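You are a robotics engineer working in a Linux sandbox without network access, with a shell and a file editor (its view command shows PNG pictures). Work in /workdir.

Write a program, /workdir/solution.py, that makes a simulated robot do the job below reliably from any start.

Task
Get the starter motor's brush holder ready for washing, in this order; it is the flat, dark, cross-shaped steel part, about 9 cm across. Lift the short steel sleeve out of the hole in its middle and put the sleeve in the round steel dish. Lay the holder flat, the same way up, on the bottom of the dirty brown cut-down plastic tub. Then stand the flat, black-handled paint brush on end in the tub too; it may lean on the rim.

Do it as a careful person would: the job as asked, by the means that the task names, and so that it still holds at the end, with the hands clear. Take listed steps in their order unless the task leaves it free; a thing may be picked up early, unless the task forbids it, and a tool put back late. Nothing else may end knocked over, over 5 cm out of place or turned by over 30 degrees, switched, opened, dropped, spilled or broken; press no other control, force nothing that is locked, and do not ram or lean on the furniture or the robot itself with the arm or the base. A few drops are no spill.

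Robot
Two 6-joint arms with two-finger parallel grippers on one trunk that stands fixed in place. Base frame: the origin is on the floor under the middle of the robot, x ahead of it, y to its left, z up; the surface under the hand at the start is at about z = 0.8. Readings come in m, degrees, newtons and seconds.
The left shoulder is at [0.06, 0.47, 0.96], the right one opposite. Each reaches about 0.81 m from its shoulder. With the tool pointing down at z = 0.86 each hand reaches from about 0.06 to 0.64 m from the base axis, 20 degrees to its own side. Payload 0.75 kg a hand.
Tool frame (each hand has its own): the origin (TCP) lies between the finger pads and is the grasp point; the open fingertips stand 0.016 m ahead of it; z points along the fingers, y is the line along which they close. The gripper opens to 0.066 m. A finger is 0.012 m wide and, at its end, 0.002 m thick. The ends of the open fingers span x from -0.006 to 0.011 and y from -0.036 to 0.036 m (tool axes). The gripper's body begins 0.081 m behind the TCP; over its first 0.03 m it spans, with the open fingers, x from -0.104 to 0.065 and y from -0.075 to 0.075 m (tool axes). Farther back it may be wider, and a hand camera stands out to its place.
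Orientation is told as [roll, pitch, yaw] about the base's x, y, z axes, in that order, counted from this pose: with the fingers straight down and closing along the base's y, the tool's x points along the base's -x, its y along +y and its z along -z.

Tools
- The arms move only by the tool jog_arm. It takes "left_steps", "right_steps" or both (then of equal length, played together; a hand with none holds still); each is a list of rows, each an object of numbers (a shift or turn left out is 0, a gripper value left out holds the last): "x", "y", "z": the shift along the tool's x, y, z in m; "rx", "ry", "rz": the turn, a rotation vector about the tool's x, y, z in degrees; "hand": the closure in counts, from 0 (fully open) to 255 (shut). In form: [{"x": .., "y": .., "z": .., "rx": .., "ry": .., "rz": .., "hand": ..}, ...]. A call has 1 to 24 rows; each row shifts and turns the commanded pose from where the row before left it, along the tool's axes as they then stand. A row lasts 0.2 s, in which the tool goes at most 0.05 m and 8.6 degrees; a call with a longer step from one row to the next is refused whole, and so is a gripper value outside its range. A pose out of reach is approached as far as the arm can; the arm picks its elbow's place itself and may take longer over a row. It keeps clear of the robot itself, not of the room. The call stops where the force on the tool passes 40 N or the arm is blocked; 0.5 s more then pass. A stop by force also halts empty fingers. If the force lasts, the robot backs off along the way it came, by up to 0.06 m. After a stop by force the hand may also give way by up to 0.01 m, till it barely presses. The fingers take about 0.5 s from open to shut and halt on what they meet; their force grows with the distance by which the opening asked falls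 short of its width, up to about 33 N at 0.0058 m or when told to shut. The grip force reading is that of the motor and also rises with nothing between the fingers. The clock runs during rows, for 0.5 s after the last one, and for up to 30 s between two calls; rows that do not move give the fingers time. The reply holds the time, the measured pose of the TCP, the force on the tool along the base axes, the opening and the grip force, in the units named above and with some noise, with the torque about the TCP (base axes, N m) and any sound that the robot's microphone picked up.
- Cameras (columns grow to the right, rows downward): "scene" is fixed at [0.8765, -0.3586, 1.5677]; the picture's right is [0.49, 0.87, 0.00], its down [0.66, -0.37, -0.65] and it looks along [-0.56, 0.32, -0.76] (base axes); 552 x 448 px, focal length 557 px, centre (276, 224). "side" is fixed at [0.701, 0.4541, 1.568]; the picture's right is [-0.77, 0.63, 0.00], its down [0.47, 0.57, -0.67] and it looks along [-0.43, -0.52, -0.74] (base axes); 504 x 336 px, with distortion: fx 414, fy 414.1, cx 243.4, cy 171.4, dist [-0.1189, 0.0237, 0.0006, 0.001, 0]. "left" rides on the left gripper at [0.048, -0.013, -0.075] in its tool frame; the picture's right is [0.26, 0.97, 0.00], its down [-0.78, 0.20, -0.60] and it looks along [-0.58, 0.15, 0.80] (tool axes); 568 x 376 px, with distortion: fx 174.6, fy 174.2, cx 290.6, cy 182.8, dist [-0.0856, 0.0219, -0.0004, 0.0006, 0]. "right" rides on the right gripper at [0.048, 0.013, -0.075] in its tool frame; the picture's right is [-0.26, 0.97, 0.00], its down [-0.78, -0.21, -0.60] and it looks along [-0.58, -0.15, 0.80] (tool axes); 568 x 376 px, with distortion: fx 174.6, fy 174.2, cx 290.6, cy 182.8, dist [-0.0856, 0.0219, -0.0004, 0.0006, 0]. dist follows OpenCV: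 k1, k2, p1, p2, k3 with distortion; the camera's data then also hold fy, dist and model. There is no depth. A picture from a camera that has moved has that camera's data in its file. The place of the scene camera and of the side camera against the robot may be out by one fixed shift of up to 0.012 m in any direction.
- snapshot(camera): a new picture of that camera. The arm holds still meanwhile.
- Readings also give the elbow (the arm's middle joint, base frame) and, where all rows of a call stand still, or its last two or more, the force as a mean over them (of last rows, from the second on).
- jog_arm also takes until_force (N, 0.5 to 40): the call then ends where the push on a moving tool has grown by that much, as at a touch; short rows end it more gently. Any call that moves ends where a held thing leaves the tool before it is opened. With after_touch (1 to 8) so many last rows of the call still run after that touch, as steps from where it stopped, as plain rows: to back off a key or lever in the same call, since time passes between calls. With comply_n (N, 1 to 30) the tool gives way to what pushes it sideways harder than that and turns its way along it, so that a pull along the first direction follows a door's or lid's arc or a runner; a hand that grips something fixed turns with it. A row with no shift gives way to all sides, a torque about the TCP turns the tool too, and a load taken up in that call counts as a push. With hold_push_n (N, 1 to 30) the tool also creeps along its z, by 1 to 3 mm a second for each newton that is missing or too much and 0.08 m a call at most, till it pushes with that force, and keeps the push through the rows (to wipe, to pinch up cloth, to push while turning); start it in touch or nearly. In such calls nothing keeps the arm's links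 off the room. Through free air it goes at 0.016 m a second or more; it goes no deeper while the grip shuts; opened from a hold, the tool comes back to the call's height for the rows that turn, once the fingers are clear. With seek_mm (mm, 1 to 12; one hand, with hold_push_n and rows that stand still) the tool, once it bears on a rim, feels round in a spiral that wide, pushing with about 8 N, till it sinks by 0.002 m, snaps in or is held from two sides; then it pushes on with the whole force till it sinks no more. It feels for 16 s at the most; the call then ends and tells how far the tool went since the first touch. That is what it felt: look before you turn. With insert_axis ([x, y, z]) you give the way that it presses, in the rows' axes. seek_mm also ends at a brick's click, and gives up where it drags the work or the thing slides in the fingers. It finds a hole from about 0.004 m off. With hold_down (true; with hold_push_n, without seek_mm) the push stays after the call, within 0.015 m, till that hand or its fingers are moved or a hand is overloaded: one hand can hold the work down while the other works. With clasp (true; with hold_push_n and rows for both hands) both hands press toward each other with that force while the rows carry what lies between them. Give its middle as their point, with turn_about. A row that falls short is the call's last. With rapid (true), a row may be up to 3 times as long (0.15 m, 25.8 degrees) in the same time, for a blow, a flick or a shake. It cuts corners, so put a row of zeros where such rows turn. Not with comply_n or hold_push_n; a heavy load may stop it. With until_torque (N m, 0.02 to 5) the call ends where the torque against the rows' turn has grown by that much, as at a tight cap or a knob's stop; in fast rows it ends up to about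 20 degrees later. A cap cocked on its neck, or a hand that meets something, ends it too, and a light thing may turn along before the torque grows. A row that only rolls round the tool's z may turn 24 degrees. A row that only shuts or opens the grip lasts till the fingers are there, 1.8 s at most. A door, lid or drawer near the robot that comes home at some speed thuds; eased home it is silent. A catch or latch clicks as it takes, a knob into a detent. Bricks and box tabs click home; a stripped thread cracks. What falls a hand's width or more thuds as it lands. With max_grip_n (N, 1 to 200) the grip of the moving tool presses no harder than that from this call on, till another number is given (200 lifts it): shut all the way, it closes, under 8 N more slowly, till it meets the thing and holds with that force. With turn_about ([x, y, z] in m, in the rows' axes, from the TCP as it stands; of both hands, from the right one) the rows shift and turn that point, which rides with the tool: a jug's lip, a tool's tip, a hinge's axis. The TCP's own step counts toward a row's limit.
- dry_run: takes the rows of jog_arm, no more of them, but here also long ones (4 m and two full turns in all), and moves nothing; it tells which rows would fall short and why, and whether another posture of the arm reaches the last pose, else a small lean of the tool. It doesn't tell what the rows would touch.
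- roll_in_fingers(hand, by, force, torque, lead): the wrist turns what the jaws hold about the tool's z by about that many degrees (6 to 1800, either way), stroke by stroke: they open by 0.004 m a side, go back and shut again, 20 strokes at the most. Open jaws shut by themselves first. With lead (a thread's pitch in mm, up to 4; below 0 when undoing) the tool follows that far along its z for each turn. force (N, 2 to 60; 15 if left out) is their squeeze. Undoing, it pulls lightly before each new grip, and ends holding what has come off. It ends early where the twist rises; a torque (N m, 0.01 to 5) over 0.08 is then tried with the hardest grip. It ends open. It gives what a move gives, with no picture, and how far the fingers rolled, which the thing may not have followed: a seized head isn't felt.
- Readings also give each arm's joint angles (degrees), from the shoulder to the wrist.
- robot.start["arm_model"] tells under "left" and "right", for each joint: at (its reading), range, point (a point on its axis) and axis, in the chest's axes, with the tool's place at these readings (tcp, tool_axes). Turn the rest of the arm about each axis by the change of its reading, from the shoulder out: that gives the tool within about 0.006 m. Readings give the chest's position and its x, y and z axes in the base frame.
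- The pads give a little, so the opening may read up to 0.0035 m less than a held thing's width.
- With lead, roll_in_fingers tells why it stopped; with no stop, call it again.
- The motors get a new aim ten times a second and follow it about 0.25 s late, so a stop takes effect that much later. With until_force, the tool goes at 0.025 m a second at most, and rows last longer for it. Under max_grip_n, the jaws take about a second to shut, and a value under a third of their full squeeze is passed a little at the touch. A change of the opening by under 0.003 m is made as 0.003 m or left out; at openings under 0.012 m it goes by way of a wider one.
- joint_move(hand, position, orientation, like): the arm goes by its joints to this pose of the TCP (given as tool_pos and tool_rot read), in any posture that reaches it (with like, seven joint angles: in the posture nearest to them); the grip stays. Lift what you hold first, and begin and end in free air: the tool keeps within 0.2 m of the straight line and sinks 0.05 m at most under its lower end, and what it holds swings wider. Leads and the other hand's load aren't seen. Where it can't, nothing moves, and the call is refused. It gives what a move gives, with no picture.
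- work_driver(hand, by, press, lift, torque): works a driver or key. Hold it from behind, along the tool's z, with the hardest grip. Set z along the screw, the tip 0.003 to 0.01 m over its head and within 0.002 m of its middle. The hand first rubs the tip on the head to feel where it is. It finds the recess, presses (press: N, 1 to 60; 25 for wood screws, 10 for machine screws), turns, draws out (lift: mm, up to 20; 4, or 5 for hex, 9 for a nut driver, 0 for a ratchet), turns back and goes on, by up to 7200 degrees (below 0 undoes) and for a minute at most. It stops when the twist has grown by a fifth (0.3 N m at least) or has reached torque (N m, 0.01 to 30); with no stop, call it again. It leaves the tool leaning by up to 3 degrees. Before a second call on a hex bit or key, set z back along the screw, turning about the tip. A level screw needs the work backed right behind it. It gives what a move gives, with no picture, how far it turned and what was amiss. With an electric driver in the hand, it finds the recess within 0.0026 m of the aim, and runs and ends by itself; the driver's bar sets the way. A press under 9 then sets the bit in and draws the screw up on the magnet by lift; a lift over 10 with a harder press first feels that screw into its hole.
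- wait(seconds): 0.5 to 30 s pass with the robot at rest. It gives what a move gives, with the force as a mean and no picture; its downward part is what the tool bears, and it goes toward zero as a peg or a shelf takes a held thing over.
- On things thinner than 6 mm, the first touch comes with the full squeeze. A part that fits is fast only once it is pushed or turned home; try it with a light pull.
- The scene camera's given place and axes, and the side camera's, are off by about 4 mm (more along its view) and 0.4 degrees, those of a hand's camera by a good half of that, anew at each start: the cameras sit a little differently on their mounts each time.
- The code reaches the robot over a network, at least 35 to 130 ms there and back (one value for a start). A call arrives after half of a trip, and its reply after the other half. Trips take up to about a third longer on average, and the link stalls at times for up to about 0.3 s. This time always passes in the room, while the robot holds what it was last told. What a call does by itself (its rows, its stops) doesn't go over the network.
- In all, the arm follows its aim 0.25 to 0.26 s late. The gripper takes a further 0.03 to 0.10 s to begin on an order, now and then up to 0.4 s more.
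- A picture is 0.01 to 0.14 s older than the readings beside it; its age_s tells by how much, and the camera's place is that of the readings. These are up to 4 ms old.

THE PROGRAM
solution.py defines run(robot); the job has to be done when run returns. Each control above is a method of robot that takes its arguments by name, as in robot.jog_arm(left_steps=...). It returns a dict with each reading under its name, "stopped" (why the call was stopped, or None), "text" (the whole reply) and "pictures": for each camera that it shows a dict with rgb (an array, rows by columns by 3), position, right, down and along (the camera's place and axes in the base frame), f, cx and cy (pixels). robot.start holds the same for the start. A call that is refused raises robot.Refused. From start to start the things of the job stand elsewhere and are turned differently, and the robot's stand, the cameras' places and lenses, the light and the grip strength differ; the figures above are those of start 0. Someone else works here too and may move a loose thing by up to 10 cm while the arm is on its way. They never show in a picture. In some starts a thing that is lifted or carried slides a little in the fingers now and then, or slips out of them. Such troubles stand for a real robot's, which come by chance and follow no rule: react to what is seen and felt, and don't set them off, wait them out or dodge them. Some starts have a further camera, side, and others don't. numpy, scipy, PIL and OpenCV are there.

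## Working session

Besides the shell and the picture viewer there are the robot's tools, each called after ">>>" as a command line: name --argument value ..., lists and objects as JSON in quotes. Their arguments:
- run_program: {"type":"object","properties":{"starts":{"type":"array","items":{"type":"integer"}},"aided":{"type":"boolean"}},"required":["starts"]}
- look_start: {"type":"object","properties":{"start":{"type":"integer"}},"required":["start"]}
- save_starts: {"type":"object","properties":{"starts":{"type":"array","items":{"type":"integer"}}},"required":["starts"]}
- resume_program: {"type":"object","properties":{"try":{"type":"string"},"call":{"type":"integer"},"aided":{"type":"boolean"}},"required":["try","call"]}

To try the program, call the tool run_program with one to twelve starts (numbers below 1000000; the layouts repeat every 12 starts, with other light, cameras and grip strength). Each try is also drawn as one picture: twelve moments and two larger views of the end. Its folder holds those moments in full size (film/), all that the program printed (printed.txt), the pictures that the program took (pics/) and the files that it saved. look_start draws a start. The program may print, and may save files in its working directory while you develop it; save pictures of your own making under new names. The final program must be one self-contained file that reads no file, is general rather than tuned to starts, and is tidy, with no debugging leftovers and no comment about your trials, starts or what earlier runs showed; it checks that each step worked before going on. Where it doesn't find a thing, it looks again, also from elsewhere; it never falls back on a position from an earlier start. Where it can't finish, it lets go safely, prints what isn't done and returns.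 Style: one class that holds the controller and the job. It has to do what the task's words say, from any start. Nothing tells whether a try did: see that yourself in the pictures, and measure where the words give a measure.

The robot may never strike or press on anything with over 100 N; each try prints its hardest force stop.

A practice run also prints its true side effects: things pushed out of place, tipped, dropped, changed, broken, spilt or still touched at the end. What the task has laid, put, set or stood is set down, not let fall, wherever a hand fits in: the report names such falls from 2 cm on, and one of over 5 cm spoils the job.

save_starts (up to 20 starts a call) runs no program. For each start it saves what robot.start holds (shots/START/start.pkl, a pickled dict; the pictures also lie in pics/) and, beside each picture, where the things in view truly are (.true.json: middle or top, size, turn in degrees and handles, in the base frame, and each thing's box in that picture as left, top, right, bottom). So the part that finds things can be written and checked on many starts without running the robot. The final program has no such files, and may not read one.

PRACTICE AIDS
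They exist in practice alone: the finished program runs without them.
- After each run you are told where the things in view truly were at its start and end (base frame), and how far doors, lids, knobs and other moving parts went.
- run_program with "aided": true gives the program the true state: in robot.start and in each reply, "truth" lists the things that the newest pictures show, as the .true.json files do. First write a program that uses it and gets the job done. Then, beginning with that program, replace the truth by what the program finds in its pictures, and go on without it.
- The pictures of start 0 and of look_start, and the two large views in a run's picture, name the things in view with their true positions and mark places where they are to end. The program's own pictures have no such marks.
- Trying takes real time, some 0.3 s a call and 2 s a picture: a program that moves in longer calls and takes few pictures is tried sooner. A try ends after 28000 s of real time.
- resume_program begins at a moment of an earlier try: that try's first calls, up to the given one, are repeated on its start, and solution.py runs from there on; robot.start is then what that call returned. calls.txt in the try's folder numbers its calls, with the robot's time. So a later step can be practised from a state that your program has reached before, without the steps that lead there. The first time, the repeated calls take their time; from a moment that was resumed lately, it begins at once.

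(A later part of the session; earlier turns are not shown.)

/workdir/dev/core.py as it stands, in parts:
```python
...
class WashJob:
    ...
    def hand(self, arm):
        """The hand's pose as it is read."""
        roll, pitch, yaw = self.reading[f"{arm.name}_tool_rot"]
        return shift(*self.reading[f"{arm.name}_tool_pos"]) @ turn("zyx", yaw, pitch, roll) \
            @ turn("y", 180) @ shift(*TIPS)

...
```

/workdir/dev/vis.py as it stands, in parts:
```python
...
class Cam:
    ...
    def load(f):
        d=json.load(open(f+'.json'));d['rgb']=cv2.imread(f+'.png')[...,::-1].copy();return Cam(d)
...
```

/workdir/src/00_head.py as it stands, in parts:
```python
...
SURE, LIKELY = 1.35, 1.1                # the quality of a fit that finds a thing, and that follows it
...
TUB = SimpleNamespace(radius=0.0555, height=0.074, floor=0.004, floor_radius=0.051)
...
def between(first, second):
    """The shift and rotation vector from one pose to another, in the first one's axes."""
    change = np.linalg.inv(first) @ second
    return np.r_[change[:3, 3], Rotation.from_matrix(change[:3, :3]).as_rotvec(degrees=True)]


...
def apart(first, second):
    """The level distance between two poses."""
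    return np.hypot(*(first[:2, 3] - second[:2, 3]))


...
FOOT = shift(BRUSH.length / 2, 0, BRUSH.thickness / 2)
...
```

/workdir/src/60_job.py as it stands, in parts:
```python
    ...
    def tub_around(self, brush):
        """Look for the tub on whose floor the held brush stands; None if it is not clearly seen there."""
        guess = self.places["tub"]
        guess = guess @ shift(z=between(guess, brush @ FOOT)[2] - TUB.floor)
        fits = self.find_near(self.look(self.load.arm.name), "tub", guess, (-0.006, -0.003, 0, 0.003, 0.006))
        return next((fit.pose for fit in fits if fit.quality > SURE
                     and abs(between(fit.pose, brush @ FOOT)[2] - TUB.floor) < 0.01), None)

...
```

```bash
cd /workdir && cat src/60_job.py
```

```text
    # ---------------------------------------------------------------- handling

    def pick(self, step, prospects):
        """Close in on a thing, looking again at each stage, then grip it and lift it."""
        name, mark = step.name, self.mark(step.name)
        cost, arm, side, grasp = self.best_grasp(self.resting(mark), prospects)
        if cost > HOPELESS:
            raise Setback(f"neither hand can get at the {name}")
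        self.places[mark] = self.resting(mark) @ turn("z", side)
        self.bring(arm, self.places[mark] @ grasp.stages[0], opening=grasp.opening)
        self.track(arm, mark)
        for stage, pace in zip(grasp.stages[1:], (0.012, 0.006)):
            self.straight(arm, self.places[mark] @ stage, pace)
            self.track(arm, mark)
        place = self.places[mark].copy()
        place[2, 3] = max(place[2, 3], TABLE - 0.007)       # a thing seen lower than this is seen wrongly
        self.straight(arm, place @ grasp.pose, 0.003, touching=True)
        self.fingers(arm, 0, max_grip_n=25)
        self.places[name] = place
        if abs(self.width(arm) - grasp.width) > 0.003:
            self.lost.add(name)
            self.fingers(arm, min(self.width(arm) + 0.008, grasp.opening))
            raise Setback(f"the fingers missed the {name}")
        self.load = SimpleNamespace(name=name, arm=arm, grasp=grasp, pose=np.linalg.inv(grasp.pose))
        self.carry(shift(z=0.03) @ place @ shift(x=0.03 * min(place[2, 0], 0)), 0.004, touching=True)
        self.rise(arm)

    def mark(self, name):
        """What is looked at to find a thing: until it is taken out, the sleeve goes with the holder."""
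        return "holder" if name == "sleeve" and name not in self.places else name

    def check_load(self):
        """It is a setback if the fingers have closed farther than the held thing would let them."""
        load = self.load
        if self.width(load.arm) < load.grasp.width - 0.004:
            self.load = None
            self.places[load.name] = level(self.hand(load.arm) @ load.pose)
            self.lost.add(load.name)
            raise Setback(f"the {load.name} slipped out of the fingers")

    def carry(self, pose, pace=None, **options):
        """Take the held thing to a pose: by a swing, or straight at a given pace."""
        arm, goal = self.load.arm, pose @ np.linalg.inv(self.load.pose)
        if pace:
            self.straight(arm, goal, pace, **options)
        else:
            self.bring(arm, goal)
        self.check_load()

    def touch_down(self, place, pose):
        """Lower the held thing to a pose on a place till it is borne; gives the place at the height that was felt."""
        for depth in (0.005, 0.01, 0.015):
            self.carry(shift(z=-depth) @ place @ pose, 0.003, touching=True)
            height = (self.hand(self.load.arm) @ self.load.pose - place @ pose)[2, 3]
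            if height + depth > 0.003:
                break
        return shift(z=height) @ place

    def release(self, opening):
        load, self.load = self.load, None
        self.places[load.name] = self.hand(load.arm) @ load.pose
        self.lost.add(load.name)
        self.fingers(load.arm, opening)

    def set_aside(self, prospects=()):
        """Set the held thing down on a free part of the bench, where it can be taken in a better grasp."""
        arm, grasp, name = self.load.arm, self.load.grasp, self.load.name
        options = []
        for crowding, spot in self.free_spots(name) or [(0, level(self.places[name]))]:
            poses = [spot @ shift(z=z) @ grasp.pose for z in (0, 0.06)]
            travel = np.abs(self.inverse(arm, poses[1]) - self.joints(arm)).max()
            detour = (travel / 100) ** 2 + 3 * apart(spot, self.places[name])
            options.append((crowding + self.strain(arm, poses) + detour, spot))
        options.sort(key=lambda option: option[0])
        wanted = [prospect for prospect in prospects if prospect[2] < 1]
        if wanted:
            options = [(cost + self.best_grasp(spot, wanted)[0], spot) for cost, spot in options[:80]]
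        spot = min(options, key=lambda option: option[0])[1]
        self.carry(spot @ shift(z=0.06))
        self.carry(spot @ shift(z=-0.004), 0.004, touching=True)
        self.release(grasp.opening)
        self.lost.discard(name)
        self.rise(arm)

    # ---------------------------------------------------------------- the sleeve

    @staticmethod
    def sleeve_grasps():
        """Across the sleeve, with the fingers in two of the holder's open channels."""
        return [SimpleNamespace(pose=shift(z=0.008) @ pointing(tilt, roll), sides=range(0, 360, 90),
                                stages=[shift(z=z) @ pointing(tilt, roll) for z in (0.09, 0.04, 0.024)],
                                opening=0.046, width=0.0297, bother=((tilt - 20) / 25) ** 2 + roll / 600)
                for tilt in (10, 20, 28, 36) for roll in (0, 180)]

    @staticmethod
    def sleeve_ways(grasp):
        """Straight down into the middle of the dish, with the hand on any side."""
        heights = (0.07, 0.028, DISH.floor - 0.002)
        return [(0, [turn("z", yaw) @ shift(z=z) for z in heights]) for yaw in range(0, 360, 20)]

    def place_sleeve(self, way):
        arm, grasp = self.load.arm, self.load.grasp
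        self.carry(self.places["dish"] @ way[0])
        self.track(arm, "dish")
        self.carry(self.places["dish"] @ way[1], 0.01)
        self.track(arm, "dish")
        dish = self.places["dish"]
        self.carry(dish @ way[2], 0.004, touching=True)
        self.release(grasp.opening)
        self.straight(arm, dish @ way[0] @ shift(z=0.01) @ grasp.pose, 0.01)

    # ---------------------------------------------------------------- the holder

    @staticmethod
    def holder_grasps():
        """Across the channel that lies ahead of the hand, with the finger tips down on the plate."""
        return [SimpleNamespace(pose=shift(0.028, 0, 0.002) @ pointing(tilt, roll), sides=range(0, 360, 90),
                                stages=[shift(0.028 - back * (roll > 0), 0, z) @ pointing(tilt, roll)
                                        for back, z in ((0.04, 0.095), (0.03, 0.05), (0.005, 0.024))],
                                opening=0.034, width=0.0166, bother=((tilt - 27) / 20) ** 2, tilt=tilt, roll=roll)
                for tilt in (20, 26, 30) for roll in (0, 180)]

    @staticmethod
    def holder_ways(grasp):
        """Down through the tub's mouth with the fingers in its middle; the camera has to be on top."""
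        if not grasp.roll or grasp.tilt < 25:
            return []
        stages = ((-0.03, 0.1), (-0.006, 0.08), (0, 0.035), (0.007, 0.014), (0.01, -0.002))
        return [(0, [turn("z", yaw) @ shift(x, 0, TUB.floor + z) for x, z in stages]) for yaw in range(-90, 91, 5)]

    def place_holder(self, way):
        arm, grasp = self.load.arm, self.load.grasp
        self.carry(self.places["tub"] @ way[0])
        self.track(arm, "tub")
        self.carry(self.places["tub"] @ way[1], 0.008)
        self.track(arm, "tub")
        tub = self.places["tub"]
        for pose, pace in zip(way[2:], (0.008, 0.005, 0.003)):
            self.carry(tub @ pose, pace, touching=pace < 0.008)
        self.release(0.024)
        self.straight(arm, tub @ way[-1] @ shift(z=0.03) @ grasp.pose, 0.005, touching=True)
        self.straight(arm, tub @ way[1] @ shift(z=0.02) @ grasp.pose, 0.01)
        self.straight(arm, tub @ way[0] @ shift(z=0.01) @ grasp.pose, 0.01)

    @staticmethod
    def lies_flat(pose):
        return abs(pose[2, 3] - TUB.floor) < 0.012 and slope(pose) < 10

    # ---------------------------------------------------------------- the brush

    @staticmethod
    def brush_grasps():
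        """Across the handle, close to the head."""
        return [SimpleNamespace(pose=shift(-0.04, 0, 0.006) @ pointing(tilt, roll), sides=[0],
                                stages=[shift(-0.04 + (ahead if roll else -ahead), 0, z) @ pointing(tilt, roll)
                                        for ahead, z in ((0.03, 0.13), (0.02, 0.06), (0, 0.026))],
                                opening=0.04, width=0.0132, bother=((tilt - 34) / 25) ** 2, tilt=tilt, roll=roll)
                for tilt, roll in [*product((-15, 8, 17, 26, 35), (0, 180)), (48, 0)]]

    def cramp(self, azimuth):
        """How ill the tub's side in this direction suits the brush's foot, which needs room between
        the wall and the holder, and should come to rest against two of the holder's arms."""
        holder = turn("z", -azimuth) @ self.inside["holder"]
        corners = np.vstack([apply(holder @ turn("z", side), grid(HOLDER.outer, (-HOLDER.half, HOLDER.half), 0))
                             for side in range(0, 360, 90)])
        room = FOOT_LIMIT - corners[np.abs(corners[:, 1]) < BRUSH.width / 2 + 0.008, 0].max()
        return (max(0.02 - room, 0) / 0.005) ** 2 + ((bearing(holder[:2, 0]) % 90 - 45) / 33) ** 4

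    def brush_ways(self, grasp):
        """Bristles down along the wall to the floor, then across to the holder, which keeps them from
        sliding, till the brush leans toward the rim. It must not touch the rim, or the tub would tip.
        The camera has to be on the bristles' side to see the tub."""
        if not grasp.roll or grasp.tilt < 15:
            return []
        dip = grasp.tilt - 43
        poses = [standing(*stage) for stage in ((0.022, 0.1, dip), (0.022, 0.03, dip), (0.046, 0.024, -5),
                                                (0.045, 0, -5), (0.02, 0, -5), (0.012, 0, 10))]

        def outside(out, aside, height, tilt):
            return shift(out, aside, height) @ turn("z", 180) @ pointing(tilt) @ np.linalg.inv(grasp.pose)

        ways = [[outside(0.07, aside, 0.23, 42), *poses, outside(0.155, 0, 0.19, 60)] for aside in (-0.085, 0.085)]
        return [(self.cramp(azimuth), [turn("z", azimuth) @ pose for pose in way])
                for way in ways for azimuth in range(0, 360, 10) if self.cramp(azimuth) < HOPELESS]

    def tub_around(self, brush):
        """Look for the tub on whose floor the held brush stands; None if it is not clearly seen there."""
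        guess = self.places["tub"]
        guess = guess @ shift(z=between(guess, brush @ FOOT)[2] - TUB.floor)
        fits = self.find_near(self.look(self.load.arm.name), "tub", guess, (-0.006, -0.003, 0, 0.003, 0.006))
        return next((fit.pose for fit in fits if fit.quality > SURE
                     and abs(between(fit.pose, brush @ FOOT)[2] - TUB.floor) < 0.01), None)

    def lean_out(self, pose):
        """Tilt the brush about its foot till the grip is seen over the tub's rim. That tells its true
        lean, however it sits in the fingers: less could let it fall back, more would tip the tub."""
        arm, grip = self.load.arm, self.load.grasp.pose
        self.carry(pose, 0.003, touching=True)
        for _ in range(4):
            brush = self.hand(arm) @ self.load.pose
            tub = self.tub_around(brush)
            if tub is None:
                return
            self.places["tub"] = tub
            aside = between(brush, tub @ shift(z=TUB.height))[1]
            lack = GRIP_OUT - np.hypot(*between(tub, brush @ shift(y=aside) @ grip)[:2])
            if abs(lack) < 0.002 and abs(aside) < 0.005:
                return
            tilt = turn("y", np.clip(np.degrees(lack / apart(FOOT, grip)), -4, 4))
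            pose = pose @ shift(y=np.clip(aside, -0.008, 0.008)) @ FOOT @ tilt @ np.linalg.inv(FOOT)
            self.carry(pose, 0.003, touching=True)

    def place_brush(self, way):
        arm, grasp = self.load.arm, self.load.grasp
        beside, over, inside, at_wall, by_wall, by_holder, leaning, clear = way
        self.carry(self.places["tub"] @ beside)
        self.track(arm, "tub")
        self.carry(self.places["tub"] @ over, 0.012)
        self.carry(self.places["tub"] @ inside, 0.008)
        self.track(arm, "tub")
        self.carry(self.places["tub"] @ at_wall, 0.003, touching=True)
        tub = self.touch_down(self.places["tub"], by_wall)
        for pose, height in ((by_wall, 0.004), (by_holder, 0.002), (by_holder, -0.002)):
            self.carry(tub @ shift(z=height) @ pose, 0.003, touching=True)
        self.lean_out(tub @ shift(z=0.002) @ leaning)
        self.release(grasp.opening)
        self.straight(arm, self.hand(arm) @ shift(z=-0.06), 0.008)
        self.straight(arm, tub @ clear @ grasp.pose, 0.01)

    @staticmethod
    def stands_up(pose):
        return -pose[2, 0] > np.cos(np.radians(STEEPEST)) and pose[2, 3] > 0.46 * BRUSH.length

    # ---------------------------------------------------------------- the job

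    def is_placed(self, step, arm=None):
        """Look whether a thing is in its place: with the hand that put it there, then from other sides."""
        name, cup = step.name, CUPS[step.goal]
        height, elevation, span = step.outlook
        point = apply(level(self.places[step.goal]), (0, 0, height))
        for view in chain([self.look(arm.name)] if arm else [], self.glances(point, elevation, span, 3)):
            if self.sight(view, step.goal):
                place = self.places[step.goal]
                self.hide_wall(view, place, cup)
                if self.accept(name, step.find(view, name, place, cup), LIKELY):
                    self.inside[name] = np.linalg.inv(place) @ self.places[name]
                    if step.is_right(self.inside[name]):
                        return True
        return False

    def attempt(self, step):
        """One try at a step, from whatever state the tries before it have left."""
        if self.load:
            self.check_load()
        for arm in self.arms.values():
            self.rise(arm)
        self.locate(step.goal)
        prospects = self.prospects(step)
        if not self.load:
            if step.name in self.lost and step.name in self.places and self.is_placed(step):
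                return
            self.locate(self.mark(step.name))
            self.pick(step, prospects)
        arm, grasp = self.load.arm, self.load.grasp
        if not any(other is arm and np.allclose(choice.pose, grasp.pose) and onward < DETOUR
                   for other, choice, onward in prospects):
            self.set_aside(prospects)
            raise Setback(f"the {step.name} has to be taken in another grasp")
        step.place(self.best_way(arm, step, grasp)[1])
        if not self.is_placed(step, arm):
            raise Setback(f"the {step.name} was not seen in its place")

    def achieve(self, action, *arguments):
        """Try something till it works, and tell if it did."""
        for _ in range(ATTEMPTS):
            try:
                action(*arguments)
                return True
            except Setback as setback:
                print(f"Setback: {setback}.")
        return False

    def withdraw(self):
        """Set down what is still held, and take both hands clear."""
        for arm in self.arms.values():
            self.rise(arm)
        if self.load:
            self.set_aside()
        for arm in self.arms.values():
            self.park(arm)

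    def work(self):
        """Find the things, take the steps in their order, and tell what could not be done."""
        start = self.robot.start["pictures"]
        for arm in self.arms.values():
            self.calibrate(arm, start[arm.name])
        views = [self.make_view(camera, start[camera]) for camera in self.cameras]
        for name in ("dish", "tub", "holder", "brush"):
            self.survey(views, name)
        steps = [Step("sleeve", "dish", self.sleeve_grasps, self.sleeve_ways, self.place_sleeve,
                      (0.02, 70, 0.2), self.find_lying, lambda pose: True),
                 Step("holder", "tub", self.holder_grasps, self.holder_ways, self.place_holder,
                      (0.04, 72, 0.17), self.find_lying, self.lies_flat),
                 Step("brush", "tub", self.brush_grasps, self.brush_ways, self.place_brush,
                      (0.1, 35, 0.26), self.find_standing, self.stands_up)]
        while steps and self.achieve(self.attempt, steps[0]):
            steps.pop(0)
        self.achieve(self.withdraw)
        for step in steps:
            print(f"Not done: the {step.name} is not in its place in the {step.goal}.")


def run(robot):
    WashJob(robot).work()
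```

```bash
cd /workdir && cat src/30_vision.py src/40_plan.py src/50_find.py
```

```text
    # ---------------------------------------------------------------- vision

    @staticmethod
    def make_shapes():
        """The edges of each thing; its origin lies in the middle of what it stands on."""
        side, end, top = HOLDER.half - HOLDER.wall / 2, HOLDER.outer - HOLDER.wall / 2, HOLDER.height
        box = np.vstack([line((0.018, y, top), (end - 0.002, y, top), 8, HOLDER.wall) for y in (-side, side)]
                        + [line((end, 0.002 - side, top), (end, side - 0.002, top), 6, HOLDER.wall)])
        outline = [((-0.098, 0.0058), (-0.089, 0.007), 3), ((-0.084, 0.0073), (-0.028, 0.0058), 14),
                   ((-0.024, 0.0069), (0, 0.0185), 8), ((0.005, 0.0197), (0.012, 0.02), 3),
                   ((0.017, 0.021), (0.0515, 0.021), 10)]
        brush = [line((a[0], s * a[1], 0.011), (b[0], s * b[1], 0.011), count)
                 for a, b, count in outline for s in (-1, 1)]
        brush += [line((x, -half, 0.011), (x, half, 0.011), count)
                  for x, half, count in ((-0.0998, 0.003, 3), (0.0151, 0.018, 10), (0.0535, 0.018, 6))]
        return {
            "holder": np.vstack([placed(turn("z", angle), box) for angle in (0, 90, 180, 270)]),
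            "sleeve": ring(SLEEVE.radius - SLEEVE.wall / 2, SLEEVE.height, 36, SLEEVE.wall),
            "tub": ring(TUB.radius, TUB.height, 90, 0.0016),
            "dish": np.vstack([ring(DISH.radius, DISH.height, 70), ring(DISH.floor_radius, DISH.floor, 50)]),
            "brush": np.vstack(brush),
        }

    @staticmethod
    def finger_edges(opening):
        """The edges of both fingers that their own camera sees."""
        edges = []
        for s in (-1, 1):
            def inner(x, lean, back):
                return x + lean * back, s * (opening / 2 + 0.1033 * back), -back

            def outer(back):
                return 0.0048 + 0.205 * back, s * (opening / 2 + 0.0024 + 0.429 * back), -back

            edges += [line(inner(-0.005, -0.363, 0.003), inner(-0.005, -0.363, 0.06), 20),
                      line(inner(-0.003, 0, 0), inner(0.003, 0, 0), 5),
                      line(inner(0.005, 0.193, 0.008), inner(0.005, 0.193, 0.045), 12),
                      line(outer(0.003), outer(0.036), 14),
                      line(inner(0.0052, -0.367, 0.026), inner(0.0052, -0.367, 0.057), 10),
                      line(inner(-0.0047, 0.195, 0.026), inner(-0.0047, 0.195, 0.047), 10)]
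        return np.vstack(edges)

    @staticmethod
    def finger_corners(opening, s):
        """Sections of one finger from its tip to its root, four corners each."""
        sections = ((0, -0.005, 0.005, 0.0024), (0.05, -0.0235, 0.015, 0.024), (0.058, -0.026, 0.0235, 0.027),
                    (0.064, -0.028, 0.026, 0.028), (0.072, -0.029, 0.024, 0.028), (0.09, -0.023, 0.019, 0.028))
        return np.array([[(x, s * (opening / 2 + y), -back) for x in (rear, front) for y in (0.1033 * back, thick)]
                         for back, rear, front, thick in sections])

    @staticmethod
    def camera_pose(picture):
        pose = shift(*picture["position"])
        axes = np.array([picture[key] for key in ("right", "down", "along")], float).T
        pose[:3, :3] = Rotation.from_matrix(axes).as_matrix()
        return pose

    def make_view(self, camera, picture):
        """A picture with its camera's pose and lens, and a mask of what the fingers leave free."""
        rgb = np.asarray(picture["rgb"], np.float32)
        view = SimpleNamespace(
            pose=self.camera_pose(picture), image=np.sqrt(rgb + 4), free=np.ones(rgb.shape[:2], np.uint8),
            focal=np.array([picture["f"], picture.get("fy", picture["f"])]),
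            centre=np.array([picture["cx"], picture["cy"]]) - 0.5,
            lens=np.array(picture.get("dist", np.zeros(5)), float), hand=None)
        if camera in SIDE:
            arm = self.arms[camera]
            view.hand = view.pose @ np.linalg.inv(arm.given_mount)
            view.pose = view.hand @ arm.mount
            for s in (-1, 1):
                corners = self.finger_corners(self.width(arm), s)
                for near, far in zip(corners, corners[1:]):
                    self.hide(view, apply(view.hand, np.linspace(near, far, 6).reshape(-1, 3)))
            view.free[-len(rgb) // 4:] = 0
        view.free[[0, -1]] = view.free[:, [0, -1]] = 0
        view.free = cv2.erode(view.free, np.ones((5, 5), np.uint8))
        return view

    def hide(self, view, points):
        """Mask what lies behind the hull of these points."""
        pixels, ahead = self.project(view, points)
        if ahead.sum() > 2:
            cv2.fillConvexPoly(view.free, cv2.convexHull(pixels[ahead].round().astype(np.int32)), 0)

    def look(self, camera):
        return self.make_view(camera, self.call(self.robot.snapshot, camera=camera)["pictures"][camera])

    @staticmethod
    def project(view, points):
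        """The pixels of points, and which of the points lie within the lens's field."""
        local = (points - view.pose[:3, 3]) @ view.pose[:3, :3]
        ahead = local[..., 2] > np.hypot(local[..., 0], local[..., 1]) / 3
        x, y = (np.where(ahead, local[..., i] / np.maximum(local[..., 2], 1e-6), 3) for i in (0, 1))
        k1, k2, p1, p2, k3 = view.lens
        r = x * x + y * y
        gain = 1 + r * (k1 + r * (k2 + r * k3))
        bent = np.stack([x * gain + 2 * p1 * x * y + p2 * (r + 2 * x * x),
                         y * gain + 2 * p2 * x * y + p1 * (r + 2 * y * y)], -1)
        return bent * view.focal + view.centre, ahead

    @staticmethod
    def sample(image, pixels, method=cv2.INTER_LINEAR):
        pixels = pixels.astype(np.float32)
        return cv2.remap(image, pixels[..., 0], pixels[..., 1], method)

    def shown(self, view, points):
        """Which points lie in the unmasked part of a view."""
        pixels, ahead = self.project(view, points)
        return ahead & (self.sample(view.free, pixels[None], cv2.INTER_NEAREST)[0] > 0)

    def grain(self, view, cells):
        """How the picture's edges run at each of a grid of points: the cosine and the sine of twice
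        their direction, which fade where there is no clear edge, and whether the point is seen."""
        pixels, ahead = self.project(view, cells)
        free = cv2.erode(self.sample(view.free, pixels, cv2.INTER_NEAREST) * ahead, np.ones((3, 3), np.uint8))
        if not free[:, 1:].any():
            return np.zeros((3, *free.shape), np.float32)
        zoom = np.median(np.linalg.norm(np.diff(pixels, axis=1), axis=-1)[free[:, 1:] > 0])
        flat = self.sample(cv2.GaussianBlur(view.image, (0, 0), max(0.5, 0.5 * zoom)), pixels)
        gx, gy = cv2.Scharr(flat, -1, 1, 0), cv2.Scharr(flat, -1, 0, 1)
        xx, yy, xy = (cv2.GaussianBlur(part.sum(-1), (0, 0), 0.9) for part in (gx * gx, gy * gy, gx * gy))
        weight = free / (xx + yy + 3 * np.median((xx + yy)[free > 0]) + 1e-6)
        return np.stack([(yy - xx) * weight, -2 * xy * weight, free]).astype(np.float32)

    def search(self, view, edges, plane, area, yaws, cell, keep=3, cover=0.7):
        """The poses on a plane at which a shape's edges run most like those in the picture.
        The score falls where less of the shape is seen than the share cover."""
        margin = int(np.hypot(edges[:, 0], edges[:, 1]).max() / cell) + 2
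        xs, ys = (np.arange(low - margin * cell, high + margin * cell, cell) for low, high in (area[:2], area[2:]))
        grains = {z: self.grain(view, apply(plane, np.stack(np.broadcast_arrays(xs[None], ys[:, None], z), -1)))
                  for z in set(edges[:, 2])}
        rows, columns = len(ys) - 2 * margin, len(xs) - 2 * margin
        best, best_yaw = np.zeros((rows, columns), np.float32), np.zeros((rows, columns))
        for yaw in yaws:
            total, count = np.zeros((2, rows, columns), np.float32)
            for (x, y, _, dx, dy, _, _), z in zip(placed(turn("z", yaw), edges), edges[:, 2]):
                row, column = margin + int(round(y / cell)), margin + int(round(x / cell))
                part = grains[z][:, row:row + rows, column:column + columns]
                total += part[0] * np.float32(dx * dx - dy * dy) + part[1] * np.float32(2 * dx * dy)
                count += part[2]
            score = total / np.maximum(count, cover * len(edges))
            best_yaw[score > best] = yaw
            best = np.maximum(best, score)
        peaks = np.argwhere((best == ndimage.maximum_filter(best, 9)) & (best > 0))
        peaks = sorted(map(tuple, peaks), key=lambda peak: -best[peak])[:keep]
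        return [(float(best[r, c]), plane @ shift(xs[margin + c], ys[margin + r]) @ turn("z", best_yaw[r, c]))
                for r, c in peaks]

    def match(self, view, edges, span):
        """For each edge sample: where it should be seen, its normal there, how far along that
        normal the picture's strongest such edge lies within span pixels, and its strength."""
        pixels = self.project(view, edges[:, :3])[0]
        along = self.project(view, edges[:, :3] + 1e-4 * edges[:, 3:6])[0] - pixels
        along /= np.linalg.norm(along, axis=1, keepdims=True) + 1e-12
        normal = along[:, ::-1] * [1, -1]
        thickness = view.focal[0] * edges[:, 6] / np.linalg.norm(edges[:, :3] - view.pose[:3, 3], axis=1)
        gap = np.where(edges[:, 6] > 0, np.maximum(1.6, 0.6 * thickness + 0.9), 0.8)[:, None]
        offsets = np.arange(-span, span + 0.01, 0.25)

        def profile(extra):
            points = pixels[:, None] + normal[:, None] * (offsets + extra)[..., None]
            return np.mean([self.sample(view.image, points + k * along[:, None], cv2.INTER_CUBIC)
                            for k in (-1.5, 0, 1.5)], axis=0)

        low, middle, high = profile(-gap), profile(0 * gap), profile(gap)
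        strip = (middle - (low + high) / 2 - 0.25 * np.abs(high - low)).mean(-1)
        step = np.sqrt(((high - low) ** 2).mean(-1))
        response = ndimage.gaussian_filter1d(np.where(edges[:, 6:] > 0, strip, step), 2, axis=1)
        index = (response * (1 - 0.4 * (offsets / span) ** 2)).argmax(1)
        return pixels, normal, offsets[index], response[np.arange(len(edges)), index]

    def refine(self, view, edges, pose, sigma, rest=None, cover=0.7):
        """Fit a shape's pose to a picture. sigma tells how far each of its six freedoms may
        plausibly lie from the pose rest. Gives the pose and the share of edges that were found."""
        rest = pose if rest is None else rest
        sigma = np.array(sigma, float)
        probes = np.diag([1e-4] * 3 + [0.05] * 3)
        for span in (4, 3, 2, 2, 1.5):
            seen = edges[self.shown(view, apply(pose, edges[:, :3]))]
            if len(seen) < 0.35 * cover * len(edges):
                return pose, 0.0
            pixels, normal, offset, strength = self.match(view, placed(pose, seen), span)
            slopes = np.array([((self.project(view, apply(pose @ nudge(probe), seen[:, :3]))[0] - pixels) * normal)
                               .sum(1) / probe.sum() for probe in probes]).T * sigma
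            trust = np.clip(strength / (np.median(strength) + 1e-6), 0.01, 1) * min(1, 40 / len(seen))
            away, step = between(rest, pose) / sigma, np.zeros(6)
            for scale in (span, span / 2, 0.6, 0.5, 0.5):
                weights = trust / (0.16 * (1 + ((offset - slopes @ step) / scale) ** 2))
                step = np.linalg.solve(slopes.T * weights @ slopes + np.eye(6), slopes.T * weights @ offset - away)
            pose = pose @ nudge(step * sigma)
        offset = self.match(view, placed(pose, seen), 4)[2]
        return pose, float((np.abs(offset) <= 1).sum() / max(len(seen), 0.85 * cover * len(edges)))

    def calibrate(self, arm, picture):
        """Find where the hand's camera sits from how it sees its own open fingers."""
        edges = self.finger_edges(self.width(arm))
        view = self.make_view(arm.name, picture)
        view.free[:] = 1
        starts = grid((-0.003, 0, 0.003), (-0.003, 0, 0.003), (-0.005, 0, 0.005))
        pose, share = max((self.refine(view, edges, view.hand @ shift(*start), [0.004] * 3 + [0.3] * 3, rest=view.hand)
                           for start in starts), key=lambda fit: fit[1])
        if share > 0.6:
            arm.mount = np.linalg.inv(pose) @ view.pose

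    # ---------------------------------------------------------------- planning

    def hand_points(self, arm):
        """Points on the half open fingers, on their rail and on the two camera housings."""
        sections = [self.finger_corners(0.04, s) for s in (-1, 1)]
        fingers = [np.linspace(corners[:-1], corners[1:], 5).reshape(-1, 3) for corners in sections]
        plates = [grid(np.linspace(*xs, 6), np.linspace(*ys, count), -back) for xs, ys, count, back in (
            ((-0.0335, 0.0205), (-0.075, 0.075), 16, 0.092),
            ((0.0385, 0.0605), (0.002 * arm.side, 0.024 * arm.side), 3, 0.088),
            ((-0.1135, -0.0535), (-0.023, 0.023), 6, 0.124))]
        return np.vstack(fingers + plates)

    def cups(self):
        return [(self.places[name], cup) for name, cup in CUPS.items() if name in self.places]

    def resting(self, name):
        """A thing's pose, made level unless it leans."""
        place = self.places[name]
        return place if slope(place) > LEANING else level(place)

    def headroom(self, arm, pose):
        """How far a hand and its load are over the least height at which they may travel."""
        points = arm.points
        if self.load and self.load.arm is arm:
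            points = np.vstack([points, apply(self.load.pose, OUTLINES[self.load.name])])
        points = apply(pose, points)
        ground = np.full(len(points), 0.04)
        for place, cup in self.cups():
            beside = np.hypot(*(points - place[:3, 3])[:, :2].T) - cup.radius - 0.035
            if cup is TUB:
                beside = np.minimum(beside, place[0, 3] + cup.radius - points[:, 0])    # unknown things lie behind it
            ground = np.maximum(ground, cup.height + 0.024 - np.maximum(beside, 0))
        if "brush" in self.places and not self.load:
            tip = apply(self.places["brush"], (-BRUSH.length / 2, 0, 0))
            beside = np.hypot(*(points - tip)[:, :2].T) - 0.04
            ground = np.maximum(ground, tip[2] - TABLE + 0.024 - 3 * np.maximum(beside, 0))
        return (points[:, 2] - TABLE - ground).min()

    def clearance(self, arm, pose):
        """The least distance of a hand from the walls of the tub and the dish, and of its body from the table."""
        points = apply(pose, arm.points) - [0, 0, TABLE]
        gaps = [points[arm.points[:, 2] < -0.08, 2].min()]
        for place, cup in self.cups():
            beside = np.hypot(*(points - place[:3, 3])[:, :2].T) - cup.radius
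            gaps.append(np.hypot(beside, np.maximum(points[:, 2] - cup.height, 0)).min())
        return min(gaps)

    def strain(self, arm, poses, tight=False):
        """How hard a series of hand poses is: near 0 if easy, and over 1 if it asks too much of the
        arm's reach or joints or, unless it is meant to be tight, leaves too little room. Turning
        the joints far counts too, as that changes the error of their readings."""
        joints = np.array([self.inverse(arm, pose) for pose in poses])
        slack = np.minimum(joints - arm.limits[:, 0], arm.limits[:, 1] - joints)[:, [0, 1, 3, 4, 5]].min()
        room = 1 if tight else min(self.clearance(arm, pose) for pose in poses)
        parts = [(max(self.stretch(arm, pose) for pose in poses) - 0.53) / (STRETCH + 0.004 - 0.53),
                 (30 - slack) / 24, (30 - joints[:, 4].min()) / 22, (0.025 - room) / 0.02]
        return (np.maximum(parts, 0) ** 4).sum() + (np.ptp(joints, axis=0).max() / 120) ** 2

    def best_way(self, arm, step, grasp):
        """The easiest way to put a thing in its place from this grasp, and its strain."""
        goal = level(self.places[step.goal])

        def cost(bother, way):
            poses = [goal @ pose @ grasp.pose for pose in way]
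            twist = self.inverse(arm, poses[0])[5] - self.joints(arm)[5] if self.load else 0
            return bother + self.strain(arm, poses, tight=step.name == "holder") + (twist / 400) ** 2

        return min(((cost(bother, way), way) for bother, way in step.ways(grasp)),
                   key=lambda option: option[0], default=(np.inf, None))

    def prospects(self, step):
        """Each arm and grasp, with how much harder it makes the placing than the best of them."""
        options = [(arm, grasp, self.best_way(arm, step, grasp)[0])
                   for arm in self.arms.values() for grasp in step.grasps()]
        least = min(strain for _, _, strain in options)
        if least > HOPELESS:
            raise Setback(f"neither hand can get at the {step.goal}")
        return [(arm, grasp, strain - least) for arm, grasp, strain in options]

    def best_grasp(self, place, prospects):
        """The cost, arm, side of the thing and grasp that suit both pick and place, or else the pick."""
        options = []
        for arm, grasp, onward in prospects:
            for side in grasp.sides:
                strain = self.strain(arm, [place @ turn("z", side) @ pose for pose in grasp.stages + [grasp.pose]])
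                cost = strain + grasp.bother + min(onward, DETOUR) + DETOUR * (strain > BEARABLE)
                options.append((cost, arm, side, grasp))
        return min(options, key=lambda option: option[0])

    def free_spots(self, name):
        """Poses between the places where things were seen to lie, each with a cost for being crowded."""
        others = np.vstack([apply(place, OUTLINES[other]) for other, place in self.places.items() if other != name])
        points = {tuple(np.round((share * first + (1 - share) * second) / 0.03) * 0.03)
                  for first in self.bench for second in self.bench for share in (0.25, 0.5)}
        spots = [shift(*point, TABLE) @ turn("z", yaw) for point in sorted(points) for yaw in range(0, 360, 30)]
        rooms = [distance.cdist(apply(spot, OUTLINES[name])[:, :2], others[:, :2]).min() for spot in spots]
        return [((max(0.06 - room, 0) / 0.015) ** 2, spot) for room, spot in zip(rooms, spots) if room > 0.03]

    def lookouts(self, point, elevation, span):
        """The free arms' poses from which their cameras have a point in plain view, easiest first,
        each with the bearing of the camera from the point."""
        options = []
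        for arm in self.arms.values():
            if self.load and self.load.arm is arm:
                continue
            for azimuth in range(0, 360, 30):
                for roll in range(0, 360, 45):
                    pose = shift(*point) @ turn("zy", azimuth, -90 - elevation) @ shift(z=-span) \
                        @ turn("zx", roll, -18) @ np.linalg.inv(arm.mount)
                    strain = self.strain(arm, [pose])
                    if strain < 1 and self.headroom(arm, pose) > 0:
                        travel = np.abs(self.inverse(arm, pose) - self.joints(arm)).max()
                        options.append((strain + travel / 100 + arm.parked, arm, azimuth, pose))
        return [option[1:] for option in sorted(options, key=lambda option: option[0])]

    # ---------------------------------------------------------------- finding things

    def find(self, view, name, plane, reach, yaws, cell, heights=(0,), keep=1, cover=0.7):
        """Fits of a shape around a pose, best first; their quality runs from 0 to 2."""
        area = reach if np.ndim(reach) else (-reach, reach, -reach, reach)
        tilt = 0.3 if view.hand is None or name == "brush" else 3      # the brush's outline hides its tilt
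        sigma = [0.02, 0.02, 0.004 if view.hand is None else 0.008, tilt, tilt, 10]
        edges, fits = self.shapes[name], []
        for height in heights:
            for score, start in self.search(view, edges, plane @ shift(z=height), area, yaws, cell, keep, cover):
                twists = (0, -4, 4) if name == "brush" else (0,)
                pose, share = max((self.refine(view, edges, start @ turn("z", twist), sigma, cover=cover)
                                   for twist in twists), key=lambda fit: fit[1])
                fits.append(SimpleNamespace(pose=pose, quality=score + share))
        return sorted(fits, key=lambda fit: -fit.quality)

    def outside_cups(self, name, fits):
        others = [(place, cup) for place, cup in self.cups() if place is not self.places.get(name)]
        return [fit for fit in fits if all(apart(fit.pose, place) > cup.radius for place, cup in others)]

    def glances(self, point, elevation, span, count):
        """Hand cameras' views of a point, each from another side."""
        taken = []
        for arm, azimuth, pose in self.lookouts(point, elevation, span):
            if len(taken) < count and all(abs(wrap(azimuth - other)) > 50 for other in taken):
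                taken.append(azimuth)
                self.bring(arm, pose, opening=OPEN)
                yield self.look(arm.name)

    def accept(self, name, fits, least):
        """Take the best fit for a thing's place if it is good enough, else count the thing as lost."""
        best = max(fits, key=lambda fit: fit.quality, default=None)
        if not best or best.quality < least:
            self.lost.add(name)
            return False
        self.places[name] = best.pose
        self.lost.discard(name)
        return True

    def survey(self, views, name):
        """Look for a thing all over the bench in these views, and tell if it was found."""
        fits = [fit for view in views
                for fit in self.find(view, name, shift(z=TABLE), BENCH, YAWS[name], 0.002, keep=4)]
        if not self.accept(name, self.outside_cups(name, fits), SURE):
            return False
        self.places[name] = level(self.places[name])
        self.bench.append(self.places[name][:2, 3])
        return True

    def locate(self, name):
        """Find a thing if it is lost: near its last place, in all cameras, then from all over the bench."""
        def seen_around(point, count):
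            return any(self.survey([view], name) for view in self.glances((*point, TABLE), 70, 0.26, count))

        if name not in self.lost or name in self.places and seen_around(self.places[name][:2, 3], 1):
            return
        for arm in self.arms.values():
            self.park(arm)
        if self.survey([self.look(camera) for camera in self.cameras], name):
            return
        if not any(seen_around((np.mean(BENCH[:2]), y), 2) for y in np.linspace(*BENCH[2:], 6)[1:-1]):
            raise Setback(f"the {name} was not found")

    def find_near(self, view, name, guess, heights):
        """Fits of a thing close to a guess, in what a held thing leaves free of a view."""
        if self.load:
            self.hide(view, apply(view.hand @ self.load.pose, OUTLINES[self.load.name]))
        yaws = [0] if len(YAWS[name]) == 1 else range(-12, 13, 3)
        cover = np.clip(0.9 * self.shown(view, apply(guess, self.shapes[name][:, :3])).mean(), 0.3, 0.7)
        return self.find(view, name, guess, 0.03, yaws, 0.0012, heights, cover=cover)

    def sight(self, view, name):
        """Measure a thing's pose with a hand's camera, and tell if it was anywhere near its last place."""
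        guess = self.places[name]
        heights = (-0.016, -0.008, 0, 0.008, 0.016) if name == "tub" else (-0.006, 0, 0.006)
        fits = self.find_near(view, name, guess, heights)
        if not fits or fits[0].quality < SURE:
            fits += self.outside_cups(name, self.find(view, name, guess, 0.14, YAWS[name], 0.0018, keep=3))
        return self.accept(name, fits, LIKELY)

    def track(self, arm, name):
        """Look at a thing that a hand closes in on; it is a setback if it has gone or moved far."""
        guess = self.places[name]
        if not self.sight(self.look(arm.name), name):
            raise Setback(f"the {name} is not where it was")
        step = between(guess, self.places[name])
        if np.hypot(*step[:2]) > 0.04 or abs(step[5]) > 20:
            raise Setback(f"the {name} has been moved")

    def hide_wall(self, view, place, cup):
        """Mask what a cup's near wall hides."""
        rim, foot = (apply(place, ring(cup.radius, z, 32)[:, :3]) for z in (cup.height, 0))
        free = view.free.copy()
        self.hide(view, rim)
        mouth = free - view.free
        self.hide(view, np.vstack([rim, foot]))
        view.free |= mouth

    def find_lying(self, view, name, place, cup):
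        """Fits of a thing on a cup's floor."""
        floor = place @ shift(z=cup.floor)
        return [fit for fit in self.find(view, name, floor, cup.floor_radius, YAWS[name], 0.0012, keep=3)
                if apart(fit.pose, floor) < cup.floor_radius - 0.01]

    def find_standing(self, view, name, place, cup):
        """Fits of the brush as it may lean on the tub's rim, with its foot on the floor or on the holder."""
        edges, area, starts = self.shapes[name], (-0.005, 0.005, -0.014, 0.014), []
        stances = [(0, lean) for lean in (8, 15, 26, 40, 52)] + [(HOLDER.height, lean) for lean in (30, 42, 50, 57)]
        for azimuth, (height, lean), face in product(range(0, 360, 15), stances, (0, 180)):
            out = RIM_LIMIT - BRUSH.thickness / 2 - (cup.height - cup.floor - height) * np.tan(np.radians(lean))
            pose = place @ turn("z", azimuth) @ standing(out, height, lean, face)
            eye = apply(np.linalg.inv(pose), view.pose[:3, 3])
            if eye[2] > 0.45 * np.linalg.norm(eye):
                starts += self.search(view, edges, pose, area, range(-12, 13, 3), 0.0015, keep=1, cover=0.6)
        fits = [self.refine(view, edges, start, [0.002, 0.006, 0.002, 5, 4, 5], cover=0.6)
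                for _, start in sorted(starts, key=lambda start: -start[0])[:12]]
        flip = shift(z=BRUSH.thickness) @ turn("x", 180)        # both faces are alike; the upper one is the top
        return [SimpleNamespace(pose=pose @ flip if pose[2, 2] < 0 else pose, quality=score + share)
                for pose, share in fits
                for score, _ in self.search(view, edges, pose, (-0.001, 0.001) * 2, [0], 0.001, keep=1, cover=0.6)]
```

```bash
cd /workdir && cat dev/build.sh dev/gr.sh dev/t_foot.py dev/sm.sh; ls dev; ls runs | tail -20
```

```text
#!/bin/bash
# build.sh [dev [experiment file]]
cd /workdir; cat src/*.py > dev/core.py; if [ -n "$1" ]; then cat dev/core.py dev/dbg.py $2 > solution.py; else cp dev/core.py solution.py; fi
#!/bin/bash
for d in /workdir/runs/$1_*; do echo "$(basename $d | sed 's/.*start//'): $(grep -E -B2 "GRIP" $d/log.txt | grep -E "GRIP|find tub" | sed -E 's/ *find tub r0.03 ([0-9.]*).*/q\1/; s/ *find tub r0.14.*/W/; s/ *GRIP (ok )?seen//; s/true/T/' | tr '\n' ' ' | sed 's/ q/ | q/g') => $(grep 'TRUE brush' $d/log.txt | tail -1 | sed -E 's/.*tilt ([0-9]*) z \[([0-9.]*).*/\1 \2/')"; done
import sys,glob,re,ast,numpy as np
# after each slow carry: true foot radius, height, lean ; holder offset/angle
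for d in sorted(sum([glob.glob(f'/workdir/runs/{r}_*') for r in sys.argv[1:]],[])):
    T={};out=[]
    try: L=open(d+'/log.txt').read().splitlines()
    except FileNotFoundError: continue
    def state(az):
        u=np.array([np.cos(az),np.sin(az)]);b=T['brush'];y=np.radians(b[1]);h=abs(np.cos(np.radians(b[2])))
        top=-h*np.array([np.cos(y),np.sin(y)]);f=(b[0]-T['tub'][0])[:2]-.0985*top
        return u,f"f{1e3*f@u:.0f}z{1e3*(b[3][0]-.804):.0f}L{np.degrees(np.arcsin(top@u)):.0f}"+(f"t{T['tub'][2]:.0f}" if T['tub'][2] else '')
    az=None
    for l in L:
        m=re.search(r'TRUE (\w+) (\[.*?\]) yaw (\S+) tilt (\S+) z (\[.*\])',l)
        if m: T[m[1]]=(np.array(ast.literal_eval(m[2])),float(m[3]),float(m[4]),ast.literal_eval(m[5]))
        if 'ATTEMPT brush' in l: az=None
        m=re.search(r'NOTE foot r (\S+) z (\S+) az (\S+) lean (\S+)',l)
        if m and 'brush' in T:
            if az is None and 38<float(m[1])<55 and float(m[2])<32: az=np.radians(float(m[3]));out.append('//');continue
            if az is not None: out.append(state(az)[1])
        if 'grip 0.040' in l and az is not None:
            u,s=state(az);o=(T['holder'][0]-T['tub'][0])[:2]
            out.append(f"=> {s} holder {1e3*o@u:.0f} at {(T['holder'][1]-np.degrees(az))%90:.0f}");az=None
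    print(d[-12:],' '.join(out))
#!/bin/bash
# sm.sh run-prefix : one line per try
for d in /workdir/runs/$1_*; do echo "$(basename $d): $(grep -E "SETBACK|PLAN|STANDING" $d/log.txt | sed -E 's/ +/ /g; s/SETBACK the /!/; s/was stopped.*/stop/; s/PLAN (.)[a-z]* (.)[a-z]* side [0-9]* tilt ([-0-9]*) flip (.) pick ([0-9.]*) place ([0-9.inf]*)/\1\2\3f\4(\5,\6)/; s/ STANDING lean ([0-9]*)[0-9.]* q ([0-9.]*).*/L\1q\2/' | uniq -c | sed -E 's/^ *1 //; s/^ *([0-9]+) /\1x/' | tr '\n' ';' | cut -c1-${2:-400})"; done
an1.py
an2.py
base.py
build.sh
clear.py
clear2.py
core.py
crop.py
dbg.py
e1.py
e10.py
e2.py
e3.py
e4.py
e5.py
e6.py
e7.py
e8.py
e9.py
fb.sh
fing.py
fitb.py
fitb2.py
fitf.py
fith.py
gr.sh
kin.py
lg.sh
lst.py
mnt.py
mont.py
probe.py
rv.py
scal.py
sm.sh
t_140.py
t_144.py
t_acr.py
t_cal.py
t_drift.py
t_end.py
t_end2.py
t_foot.py
t_hand.py
t_hand2.py
t_hand3.py
t_hand4.py
t_lag.py
t_lean.py
t_lean2.py
t_lie.py
t_pitch.py
t_plan.py
t_rel.py
t_scene.py
t_stand.py
t_steps.py
t_survey.py
t_top.py
t_track.py
ts1.py
ts2.py
vis.py
zm.py
031_start141
031_start142
031_start143
031_start144
031_start145
031_start146
031_start147
031_start148
031_start149
031_start150
031_start151
032_start140
032_start144
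033_start140
035_start119
035_start121
035_start126
035_start130
035_start135
035_start140
```

```bash
cd /workdir && python - <<'E'
p='src/60_job.py'
s=open(p).read()
s=s.replace('''        """Look for the tub on whose floor the held brush stands; None if it is not clearly seen there."""
''','''        """Look for the tub on whose floor the held brush stands; its last place holds if it is not seen there."""
''')
s=s.replace('''        return next((fit.pose for fit in fits if fit.quality > SURE
                     and abs(between(fit.pose, brush @ FOOT)[2] - TUB.floor) < 0.01), None)
''','''        return next((fit.pose for fit in fits if fit.quality > LIKELY
                     and abs(between(fit.pose, brush @ FOOT)[2] - TUB.floor) < 0.01), self.places["tub"])
''')
s=s.replace('''        for _ in range(4):
            brush = self.hand(arm) @ self.load.pose
            tub = self.tub_around(brush)
            if tub is None:
                return
            self.places["tub"] = tub
''','''        for _ in range(5):
            brush = self.hand(arm) @ self.load.pose
            tub = self.places["tub"] = self.tub_around(brush)
''')
s=s.replace("apart(FOOT, grip)), -4, 4))","apart(FOOT, grip)), -5, 5))")
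s=s.replace("(0.045, 0, -5), (0.02, 0, -5), (0.012, 0, 10))]","(0.045, 0, -5), (0.014, 0, -5), (0.007, 0, 10))]")
open(p,'w').write(s)
E
grep -n "GRIP" -B8 -A8 dev/dbg.py | head -80; dev/build.sh dev
```

```text
67-        if s.load.name=='brush' and pace==.003: s.note(s.load.arm)
68-    def tub_around(s,brush):
69-        r=super().tub_around(brush)
70-        if 'brush' in s.robot.TR:
71-            tub=s.places['tub'] if r is None else r
72-            T=s.robot.TR;b=T['brush'];g=between(tub,s.hand(s.load.arm))[:3];y=np.radians(b['yaw']);h=abs(np.cos(np.radians(b['tilt'])))
73-            top=np.array([-np.cos(y)*h,-np.sin(y)*h,np.sqrt(1-h*h)]);c=np.array(b['centre'])-[*T['tub']['centre'][:2],TABLE];tg=c+.04*top;f=c-.0985*top;u=tg[:2]/np.hypot(*tg[:2])
74-            a=between(brush,tub@shift(z=TUB.height))[1];ta=-(c-.025*top)[:2]@brush[:2,1]
75:            log(f"   GRIP {'ok' if r is not None else 'LOST'} seen {1e3*np.hypot(*g[:2]):.0f}/{1e3*g[2]:.0f}a{1e3*a:.0f} true {1e3*np.hypot(*tg[:2]):.0f}/{1e3*tg[2]:.0f}a{1e3*ta:.0f} L{np.degrees(np.arcsin(top[:2]@u)):.0f} f{1e3*f[:2]@u:.0f} z{1e3*(b['foot_top_z'][0]-.804):.0f} t{T['tub']['tilt']}")
76-        return r
77-    def attempt(s,step):
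78-        log('ATTEMPT',step.name)
79-        try: super().attempt(step)
80-        except Setback as e: log('SETBACK',e);raise
81-    def calibrate(s,arm,p):
82-        super().calibrate(arm,p);log('cal',arm.name,between(arm.given_mount,arm.mount)*[1e3,1e3,1e3,1,1,1])
83-def run(robot):
```

```bash
cd /workdir && sed -i "s/tub=s.places\['tub'\] if r is None else r/tub=r/; s/'ok' if r is not None else 'LOST'/'ok' if r is not s.places['tub'] else 'LOST'/" dev/dbg.py && dev/build.sh dev && python -c "import ast;ast.parse(open('solution.py').read())"
```

```text
(no output)
```

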